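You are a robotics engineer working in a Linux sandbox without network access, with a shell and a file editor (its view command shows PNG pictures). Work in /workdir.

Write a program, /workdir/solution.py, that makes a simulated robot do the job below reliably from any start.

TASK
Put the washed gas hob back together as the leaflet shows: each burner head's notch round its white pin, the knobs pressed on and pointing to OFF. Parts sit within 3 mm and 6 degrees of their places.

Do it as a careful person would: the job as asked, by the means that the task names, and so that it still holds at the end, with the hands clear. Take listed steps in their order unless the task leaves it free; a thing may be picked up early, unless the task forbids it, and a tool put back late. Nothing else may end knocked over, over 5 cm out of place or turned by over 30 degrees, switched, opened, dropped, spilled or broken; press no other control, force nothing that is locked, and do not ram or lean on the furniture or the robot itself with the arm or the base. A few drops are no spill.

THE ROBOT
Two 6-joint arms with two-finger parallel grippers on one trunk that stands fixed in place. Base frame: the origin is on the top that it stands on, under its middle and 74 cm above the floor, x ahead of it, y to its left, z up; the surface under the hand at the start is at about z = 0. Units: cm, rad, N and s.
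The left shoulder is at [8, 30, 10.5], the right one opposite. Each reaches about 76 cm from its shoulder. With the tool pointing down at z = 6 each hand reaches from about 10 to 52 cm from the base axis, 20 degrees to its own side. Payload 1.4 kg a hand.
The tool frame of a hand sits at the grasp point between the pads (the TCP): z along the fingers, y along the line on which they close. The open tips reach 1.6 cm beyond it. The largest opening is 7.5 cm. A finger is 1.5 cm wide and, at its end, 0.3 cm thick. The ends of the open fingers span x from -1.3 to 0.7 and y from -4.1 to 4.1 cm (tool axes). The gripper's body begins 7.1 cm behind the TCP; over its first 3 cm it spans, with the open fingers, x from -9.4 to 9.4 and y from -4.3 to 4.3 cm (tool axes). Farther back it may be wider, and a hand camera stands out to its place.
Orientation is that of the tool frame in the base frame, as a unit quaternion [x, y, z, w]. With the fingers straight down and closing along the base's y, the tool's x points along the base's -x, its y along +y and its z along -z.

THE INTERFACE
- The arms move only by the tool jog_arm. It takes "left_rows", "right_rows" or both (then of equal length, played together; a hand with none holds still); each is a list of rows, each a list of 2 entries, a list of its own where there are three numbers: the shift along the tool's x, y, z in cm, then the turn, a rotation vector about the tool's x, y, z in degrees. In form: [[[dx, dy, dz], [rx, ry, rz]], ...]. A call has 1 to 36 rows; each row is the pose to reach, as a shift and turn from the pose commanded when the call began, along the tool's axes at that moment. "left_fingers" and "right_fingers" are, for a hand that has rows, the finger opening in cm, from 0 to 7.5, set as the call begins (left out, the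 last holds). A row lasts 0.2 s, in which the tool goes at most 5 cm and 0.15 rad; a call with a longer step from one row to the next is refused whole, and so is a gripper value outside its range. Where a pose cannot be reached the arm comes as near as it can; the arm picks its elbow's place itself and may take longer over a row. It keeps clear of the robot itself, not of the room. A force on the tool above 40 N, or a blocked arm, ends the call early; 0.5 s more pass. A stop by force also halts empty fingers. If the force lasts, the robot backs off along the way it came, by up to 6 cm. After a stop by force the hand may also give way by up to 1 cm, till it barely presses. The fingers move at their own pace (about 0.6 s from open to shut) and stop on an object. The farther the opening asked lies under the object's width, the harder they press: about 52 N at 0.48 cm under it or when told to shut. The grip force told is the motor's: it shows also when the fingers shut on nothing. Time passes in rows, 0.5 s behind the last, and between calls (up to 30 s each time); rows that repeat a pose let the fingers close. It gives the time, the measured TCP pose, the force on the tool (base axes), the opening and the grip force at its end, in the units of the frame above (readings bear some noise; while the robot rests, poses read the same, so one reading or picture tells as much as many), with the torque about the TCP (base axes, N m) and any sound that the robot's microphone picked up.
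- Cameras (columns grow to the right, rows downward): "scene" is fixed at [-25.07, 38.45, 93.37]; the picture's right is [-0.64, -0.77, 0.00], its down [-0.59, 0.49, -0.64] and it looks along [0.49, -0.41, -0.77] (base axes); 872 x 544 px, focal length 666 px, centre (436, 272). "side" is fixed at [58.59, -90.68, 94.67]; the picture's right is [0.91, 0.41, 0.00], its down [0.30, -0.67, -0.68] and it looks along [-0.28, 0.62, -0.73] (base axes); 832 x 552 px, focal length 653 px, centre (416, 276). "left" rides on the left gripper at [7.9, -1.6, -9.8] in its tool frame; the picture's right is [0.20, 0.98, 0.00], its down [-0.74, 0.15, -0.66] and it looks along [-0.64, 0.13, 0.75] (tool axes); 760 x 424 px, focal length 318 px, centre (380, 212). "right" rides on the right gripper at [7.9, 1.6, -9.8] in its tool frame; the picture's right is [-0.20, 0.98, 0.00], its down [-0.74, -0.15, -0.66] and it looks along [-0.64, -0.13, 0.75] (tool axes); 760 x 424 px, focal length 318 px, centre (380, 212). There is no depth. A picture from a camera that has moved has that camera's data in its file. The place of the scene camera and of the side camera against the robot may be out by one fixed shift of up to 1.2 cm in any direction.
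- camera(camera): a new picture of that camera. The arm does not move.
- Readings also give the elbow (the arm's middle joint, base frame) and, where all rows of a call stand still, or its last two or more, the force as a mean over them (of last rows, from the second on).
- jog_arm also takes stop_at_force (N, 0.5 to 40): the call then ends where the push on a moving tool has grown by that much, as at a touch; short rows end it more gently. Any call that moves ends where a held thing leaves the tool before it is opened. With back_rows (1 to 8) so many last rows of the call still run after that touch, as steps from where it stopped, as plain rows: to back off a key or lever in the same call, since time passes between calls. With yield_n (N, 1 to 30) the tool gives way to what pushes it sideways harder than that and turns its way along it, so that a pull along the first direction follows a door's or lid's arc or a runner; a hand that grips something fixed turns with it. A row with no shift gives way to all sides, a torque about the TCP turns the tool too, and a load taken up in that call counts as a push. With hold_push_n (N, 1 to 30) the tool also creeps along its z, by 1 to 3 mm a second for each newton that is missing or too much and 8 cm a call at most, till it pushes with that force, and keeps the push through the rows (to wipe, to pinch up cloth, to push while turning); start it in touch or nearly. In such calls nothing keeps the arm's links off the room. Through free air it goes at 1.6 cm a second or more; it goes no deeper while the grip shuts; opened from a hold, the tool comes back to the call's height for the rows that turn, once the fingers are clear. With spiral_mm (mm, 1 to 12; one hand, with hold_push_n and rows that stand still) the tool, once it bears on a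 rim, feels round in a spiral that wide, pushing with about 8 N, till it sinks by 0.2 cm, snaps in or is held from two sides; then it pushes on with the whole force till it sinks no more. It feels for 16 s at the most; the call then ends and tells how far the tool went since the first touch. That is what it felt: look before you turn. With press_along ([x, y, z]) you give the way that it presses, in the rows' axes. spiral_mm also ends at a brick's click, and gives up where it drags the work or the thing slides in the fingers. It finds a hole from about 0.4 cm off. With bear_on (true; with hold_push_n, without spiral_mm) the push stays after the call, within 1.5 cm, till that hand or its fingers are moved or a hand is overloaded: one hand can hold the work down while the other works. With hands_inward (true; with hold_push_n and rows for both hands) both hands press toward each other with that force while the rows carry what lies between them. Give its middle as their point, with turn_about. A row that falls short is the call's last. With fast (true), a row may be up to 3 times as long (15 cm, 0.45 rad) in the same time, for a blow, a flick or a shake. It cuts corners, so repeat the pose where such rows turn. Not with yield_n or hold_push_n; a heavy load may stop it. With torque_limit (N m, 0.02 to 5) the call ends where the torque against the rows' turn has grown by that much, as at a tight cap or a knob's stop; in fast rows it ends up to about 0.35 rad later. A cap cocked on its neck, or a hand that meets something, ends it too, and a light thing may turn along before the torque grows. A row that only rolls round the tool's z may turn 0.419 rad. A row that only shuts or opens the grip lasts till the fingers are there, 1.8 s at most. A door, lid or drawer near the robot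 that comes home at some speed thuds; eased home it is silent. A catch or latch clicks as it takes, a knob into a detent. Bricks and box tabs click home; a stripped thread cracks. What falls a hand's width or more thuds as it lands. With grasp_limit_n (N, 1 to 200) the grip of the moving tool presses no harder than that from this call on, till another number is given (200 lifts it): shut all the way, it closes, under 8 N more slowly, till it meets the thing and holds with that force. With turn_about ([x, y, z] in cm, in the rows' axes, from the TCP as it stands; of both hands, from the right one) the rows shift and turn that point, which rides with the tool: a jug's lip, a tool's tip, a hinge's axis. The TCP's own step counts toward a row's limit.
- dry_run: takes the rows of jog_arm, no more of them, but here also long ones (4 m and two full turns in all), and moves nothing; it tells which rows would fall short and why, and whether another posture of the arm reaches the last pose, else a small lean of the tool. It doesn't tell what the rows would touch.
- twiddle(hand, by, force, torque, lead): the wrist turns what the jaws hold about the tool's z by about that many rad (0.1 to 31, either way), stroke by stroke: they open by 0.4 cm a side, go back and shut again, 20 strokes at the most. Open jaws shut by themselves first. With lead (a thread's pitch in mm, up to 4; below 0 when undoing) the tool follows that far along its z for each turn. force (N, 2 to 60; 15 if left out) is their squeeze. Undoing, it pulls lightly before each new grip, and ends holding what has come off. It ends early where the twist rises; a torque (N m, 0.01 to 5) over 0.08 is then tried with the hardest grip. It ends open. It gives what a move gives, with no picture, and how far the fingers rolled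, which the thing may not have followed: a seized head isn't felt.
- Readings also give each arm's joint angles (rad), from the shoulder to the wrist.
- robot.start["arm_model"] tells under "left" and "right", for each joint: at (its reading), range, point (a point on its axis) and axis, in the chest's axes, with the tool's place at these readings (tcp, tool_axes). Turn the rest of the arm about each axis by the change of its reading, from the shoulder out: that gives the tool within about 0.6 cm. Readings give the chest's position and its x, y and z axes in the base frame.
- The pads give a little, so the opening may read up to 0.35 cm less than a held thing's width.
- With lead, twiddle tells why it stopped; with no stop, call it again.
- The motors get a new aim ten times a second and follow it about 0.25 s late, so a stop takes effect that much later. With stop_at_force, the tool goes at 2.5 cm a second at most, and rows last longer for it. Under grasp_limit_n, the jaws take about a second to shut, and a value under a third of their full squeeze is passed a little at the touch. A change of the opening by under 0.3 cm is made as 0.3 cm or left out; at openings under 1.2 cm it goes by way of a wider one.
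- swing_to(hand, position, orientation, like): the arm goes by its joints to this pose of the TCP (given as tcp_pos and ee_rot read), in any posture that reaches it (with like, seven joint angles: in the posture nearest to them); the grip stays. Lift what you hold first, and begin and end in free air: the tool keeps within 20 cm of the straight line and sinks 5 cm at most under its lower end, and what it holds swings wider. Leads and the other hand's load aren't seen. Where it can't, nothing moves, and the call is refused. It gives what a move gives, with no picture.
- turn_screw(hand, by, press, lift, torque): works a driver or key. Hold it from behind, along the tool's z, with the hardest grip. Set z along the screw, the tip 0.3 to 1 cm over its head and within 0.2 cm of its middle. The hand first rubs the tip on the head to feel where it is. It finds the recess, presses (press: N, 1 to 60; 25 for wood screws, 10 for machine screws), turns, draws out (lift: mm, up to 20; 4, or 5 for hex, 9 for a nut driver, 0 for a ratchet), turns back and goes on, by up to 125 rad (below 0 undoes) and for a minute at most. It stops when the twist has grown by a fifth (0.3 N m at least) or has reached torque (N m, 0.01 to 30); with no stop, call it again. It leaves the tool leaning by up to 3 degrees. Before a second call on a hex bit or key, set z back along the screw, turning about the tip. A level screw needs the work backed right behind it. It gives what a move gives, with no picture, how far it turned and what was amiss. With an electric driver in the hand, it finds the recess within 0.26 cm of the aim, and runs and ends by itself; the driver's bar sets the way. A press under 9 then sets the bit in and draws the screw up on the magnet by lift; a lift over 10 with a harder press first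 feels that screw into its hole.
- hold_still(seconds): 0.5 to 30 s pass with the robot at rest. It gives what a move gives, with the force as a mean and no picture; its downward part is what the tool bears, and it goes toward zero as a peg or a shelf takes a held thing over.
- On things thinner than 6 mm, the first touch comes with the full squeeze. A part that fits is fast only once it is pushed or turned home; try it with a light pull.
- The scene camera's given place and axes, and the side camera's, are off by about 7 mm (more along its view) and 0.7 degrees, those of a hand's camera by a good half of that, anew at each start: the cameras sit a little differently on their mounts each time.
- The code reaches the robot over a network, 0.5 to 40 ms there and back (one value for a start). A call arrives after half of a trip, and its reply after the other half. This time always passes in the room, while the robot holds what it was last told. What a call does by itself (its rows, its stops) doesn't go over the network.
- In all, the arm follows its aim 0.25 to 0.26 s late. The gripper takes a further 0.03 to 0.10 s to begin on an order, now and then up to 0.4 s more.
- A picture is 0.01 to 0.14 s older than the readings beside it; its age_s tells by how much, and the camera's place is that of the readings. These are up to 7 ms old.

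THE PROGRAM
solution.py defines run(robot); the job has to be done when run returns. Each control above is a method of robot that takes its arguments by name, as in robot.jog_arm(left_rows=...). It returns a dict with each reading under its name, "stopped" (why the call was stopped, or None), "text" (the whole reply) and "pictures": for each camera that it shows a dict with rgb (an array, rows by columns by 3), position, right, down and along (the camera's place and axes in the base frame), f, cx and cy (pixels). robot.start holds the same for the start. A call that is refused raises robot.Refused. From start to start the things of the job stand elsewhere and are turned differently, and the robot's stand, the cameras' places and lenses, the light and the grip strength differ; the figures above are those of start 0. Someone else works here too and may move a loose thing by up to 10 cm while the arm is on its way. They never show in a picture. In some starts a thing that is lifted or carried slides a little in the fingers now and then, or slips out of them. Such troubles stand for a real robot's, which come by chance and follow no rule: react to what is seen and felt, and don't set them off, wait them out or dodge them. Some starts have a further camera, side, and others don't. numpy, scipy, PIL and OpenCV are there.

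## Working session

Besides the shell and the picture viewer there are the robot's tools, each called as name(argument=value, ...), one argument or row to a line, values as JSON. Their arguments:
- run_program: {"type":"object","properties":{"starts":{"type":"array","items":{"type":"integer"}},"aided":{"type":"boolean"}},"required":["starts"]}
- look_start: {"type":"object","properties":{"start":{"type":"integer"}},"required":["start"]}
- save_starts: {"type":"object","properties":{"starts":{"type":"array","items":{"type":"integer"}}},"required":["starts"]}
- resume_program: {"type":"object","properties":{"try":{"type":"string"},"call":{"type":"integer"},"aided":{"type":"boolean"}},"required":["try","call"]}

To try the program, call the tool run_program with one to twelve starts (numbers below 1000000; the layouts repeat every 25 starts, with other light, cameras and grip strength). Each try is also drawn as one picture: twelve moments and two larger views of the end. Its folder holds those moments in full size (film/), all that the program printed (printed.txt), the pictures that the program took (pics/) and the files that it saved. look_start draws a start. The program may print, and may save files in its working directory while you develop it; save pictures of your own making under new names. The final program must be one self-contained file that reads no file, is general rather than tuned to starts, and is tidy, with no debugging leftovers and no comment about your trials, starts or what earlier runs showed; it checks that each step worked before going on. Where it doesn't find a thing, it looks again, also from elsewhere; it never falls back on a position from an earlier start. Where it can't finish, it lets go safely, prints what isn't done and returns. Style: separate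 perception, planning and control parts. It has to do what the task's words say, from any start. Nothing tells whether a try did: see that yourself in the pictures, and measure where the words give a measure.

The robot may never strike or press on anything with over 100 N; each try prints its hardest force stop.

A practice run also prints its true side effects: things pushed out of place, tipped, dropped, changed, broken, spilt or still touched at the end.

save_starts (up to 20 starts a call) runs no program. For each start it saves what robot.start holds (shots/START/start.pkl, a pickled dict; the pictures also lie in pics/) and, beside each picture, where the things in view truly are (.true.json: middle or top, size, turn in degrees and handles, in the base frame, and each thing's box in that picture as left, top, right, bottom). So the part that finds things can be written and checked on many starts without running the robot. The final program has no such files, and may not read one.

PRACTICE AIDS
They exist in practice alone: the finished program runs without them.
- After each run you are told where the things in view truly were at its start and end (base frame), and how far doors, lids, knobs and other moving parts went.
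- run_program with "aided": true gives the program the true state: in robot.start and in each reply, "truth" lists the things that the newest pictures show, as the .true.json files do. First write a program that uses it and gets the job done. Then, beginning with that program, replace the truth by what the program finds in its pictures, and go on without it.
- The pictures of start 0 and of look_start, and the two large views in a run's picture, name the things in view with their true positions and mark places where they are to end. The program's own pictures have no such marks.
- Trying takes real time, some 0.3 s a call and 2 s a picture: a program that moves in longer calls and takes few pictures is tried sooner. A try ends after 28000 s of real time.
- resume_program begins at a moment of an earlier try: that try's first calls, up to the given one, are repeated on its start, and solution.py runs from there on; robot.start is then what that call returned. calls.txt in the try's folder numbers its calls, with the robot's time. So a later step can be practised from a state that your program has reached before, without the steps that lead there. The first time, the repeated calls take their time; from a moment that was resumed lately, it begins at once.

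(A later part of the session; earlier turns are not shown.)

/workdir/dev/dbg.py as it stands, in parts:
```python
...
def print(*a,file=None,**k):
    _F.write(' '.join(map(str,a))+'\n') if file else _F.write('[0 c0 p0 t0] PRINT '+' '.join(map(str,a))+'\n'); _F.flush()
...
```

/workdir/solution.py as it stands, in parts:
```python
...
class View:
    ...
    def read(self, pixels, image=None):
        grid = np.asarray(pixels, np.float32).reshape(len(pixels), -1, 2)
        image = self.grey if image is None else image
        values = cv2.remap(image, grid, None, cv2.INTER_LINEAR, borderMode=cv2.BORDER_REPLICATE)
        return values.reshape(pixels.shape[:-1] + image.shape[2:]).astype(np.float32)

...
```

View /workdir/runs/043_start5017/film.png

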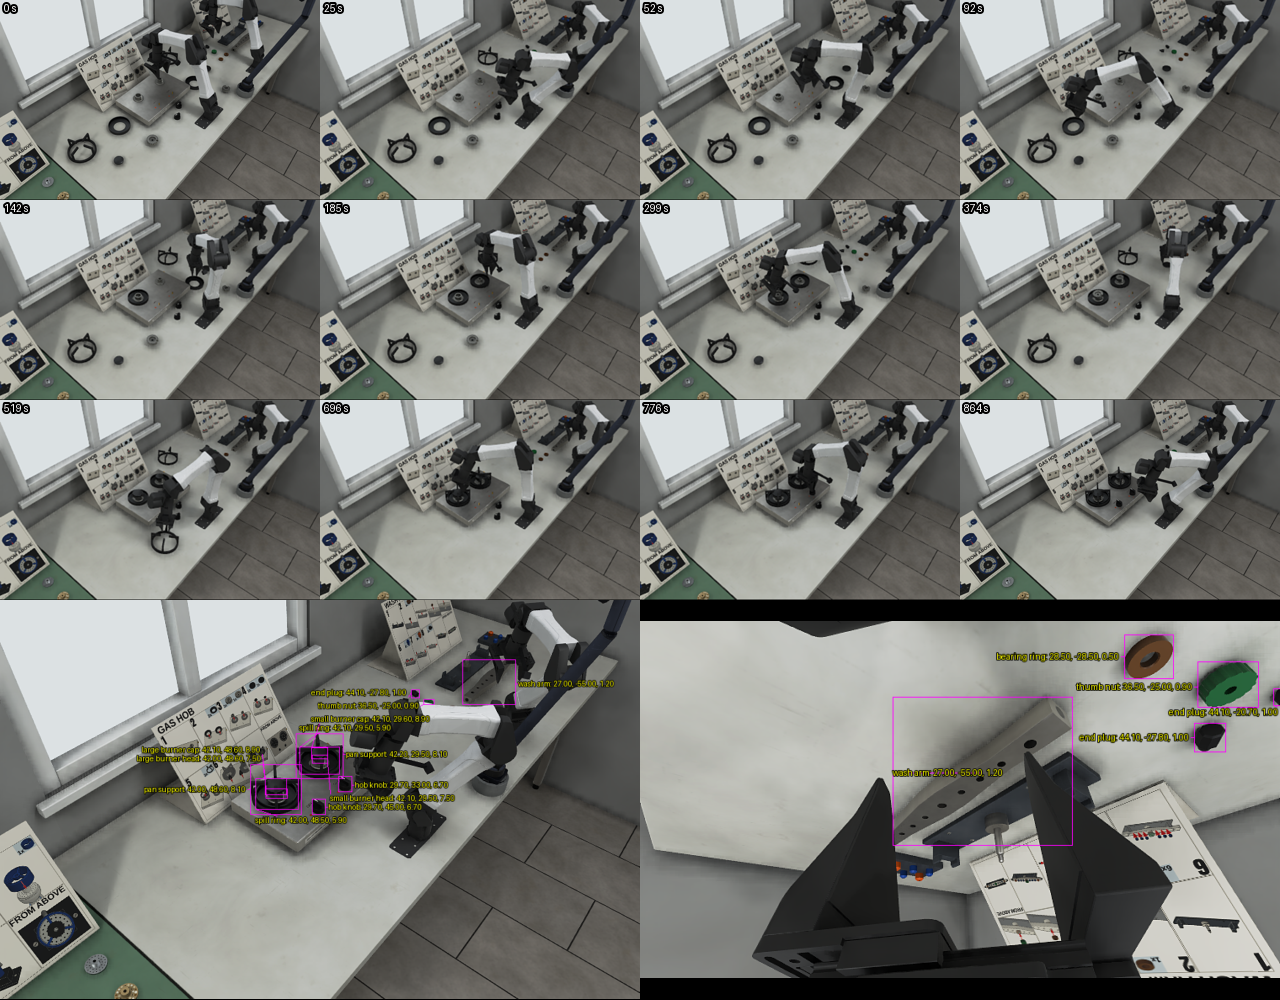

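```bash
cd /workdir; md5sum solution.py dev/bak/solution_v15.py; grep -n "open(\|pickle\|truth\|imwrite\|\.save(\|import os\|import sys\|TODO\|debug" solution.py | head; grep -n "print(" solution.py; grep -n -i "#.*\(start\|trial\|run\)" solution.py | head; for r in runs/041* runs/043*; do echo "$r: $(wc -l < $r/printed.txt) lines, not done: $(grep -c 'Not done\|Giving up' $r/printed.txt)"; done
```

```text
849bb3734cda5febfdc0686609a25b94  solution.py
849bb3734cda5febfdc0686609a25b94  dev/bak/solution_v15.py
2711:                print(f"Trying again: {mishap}.")
2722:                print(f"Not done: {step[0].under.name} isn't seen to point the right way.")
2739:            print(f"Not done: {seat.name} isn't in its place.")
2748:        print(f"Giving up: {trouble}.")
runs/041_start308: 0 lines, not done: 0
runs/041_start400: 0 lines, not done: 0
runs/041_start403: 0 lines, not done: 0
runs/041_start407: 1 lines, not done: 0
runs/041_start410: 0 lines, not done: 0
runs/041_start412: 1 lines, not done: 0
runs/041_start415: 0 lines, not done: 0
runs/041_start418: 3 lines, not done: 0
runs/043_start5004: 0 lines, not done: 0
runs/043_start5006: 1 lines, not done: 0
runs/043_start5008: 0 lines, not done: 0
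runs/043_start5009: 1 lines, not done: 0
runs/043_start5014: 1 lines, not done: 0
runs/043_start5016: 0 lines, not done: 0
runs/043_start5017: 4 lines, not done: 0
runs/043_start5023: 1 lines, not done: 0
```

```bash
cd /workdir && md5sum solution.py dev/bak/solution_v15.py && python3 -c "import ast;ast.parse(open('solution.py').read());print('parses')" && wc -l solution.py && grep -nE "open\(|pickle|np\.load|imread|truth" solution.py | head
```

```text
849bb3734cda5febfdc0686609a25b94  solution.py
849bb3734cda5febfdc0686609a25b94  dev/bak/solution_v15.py
parses
2749 solution.py
```

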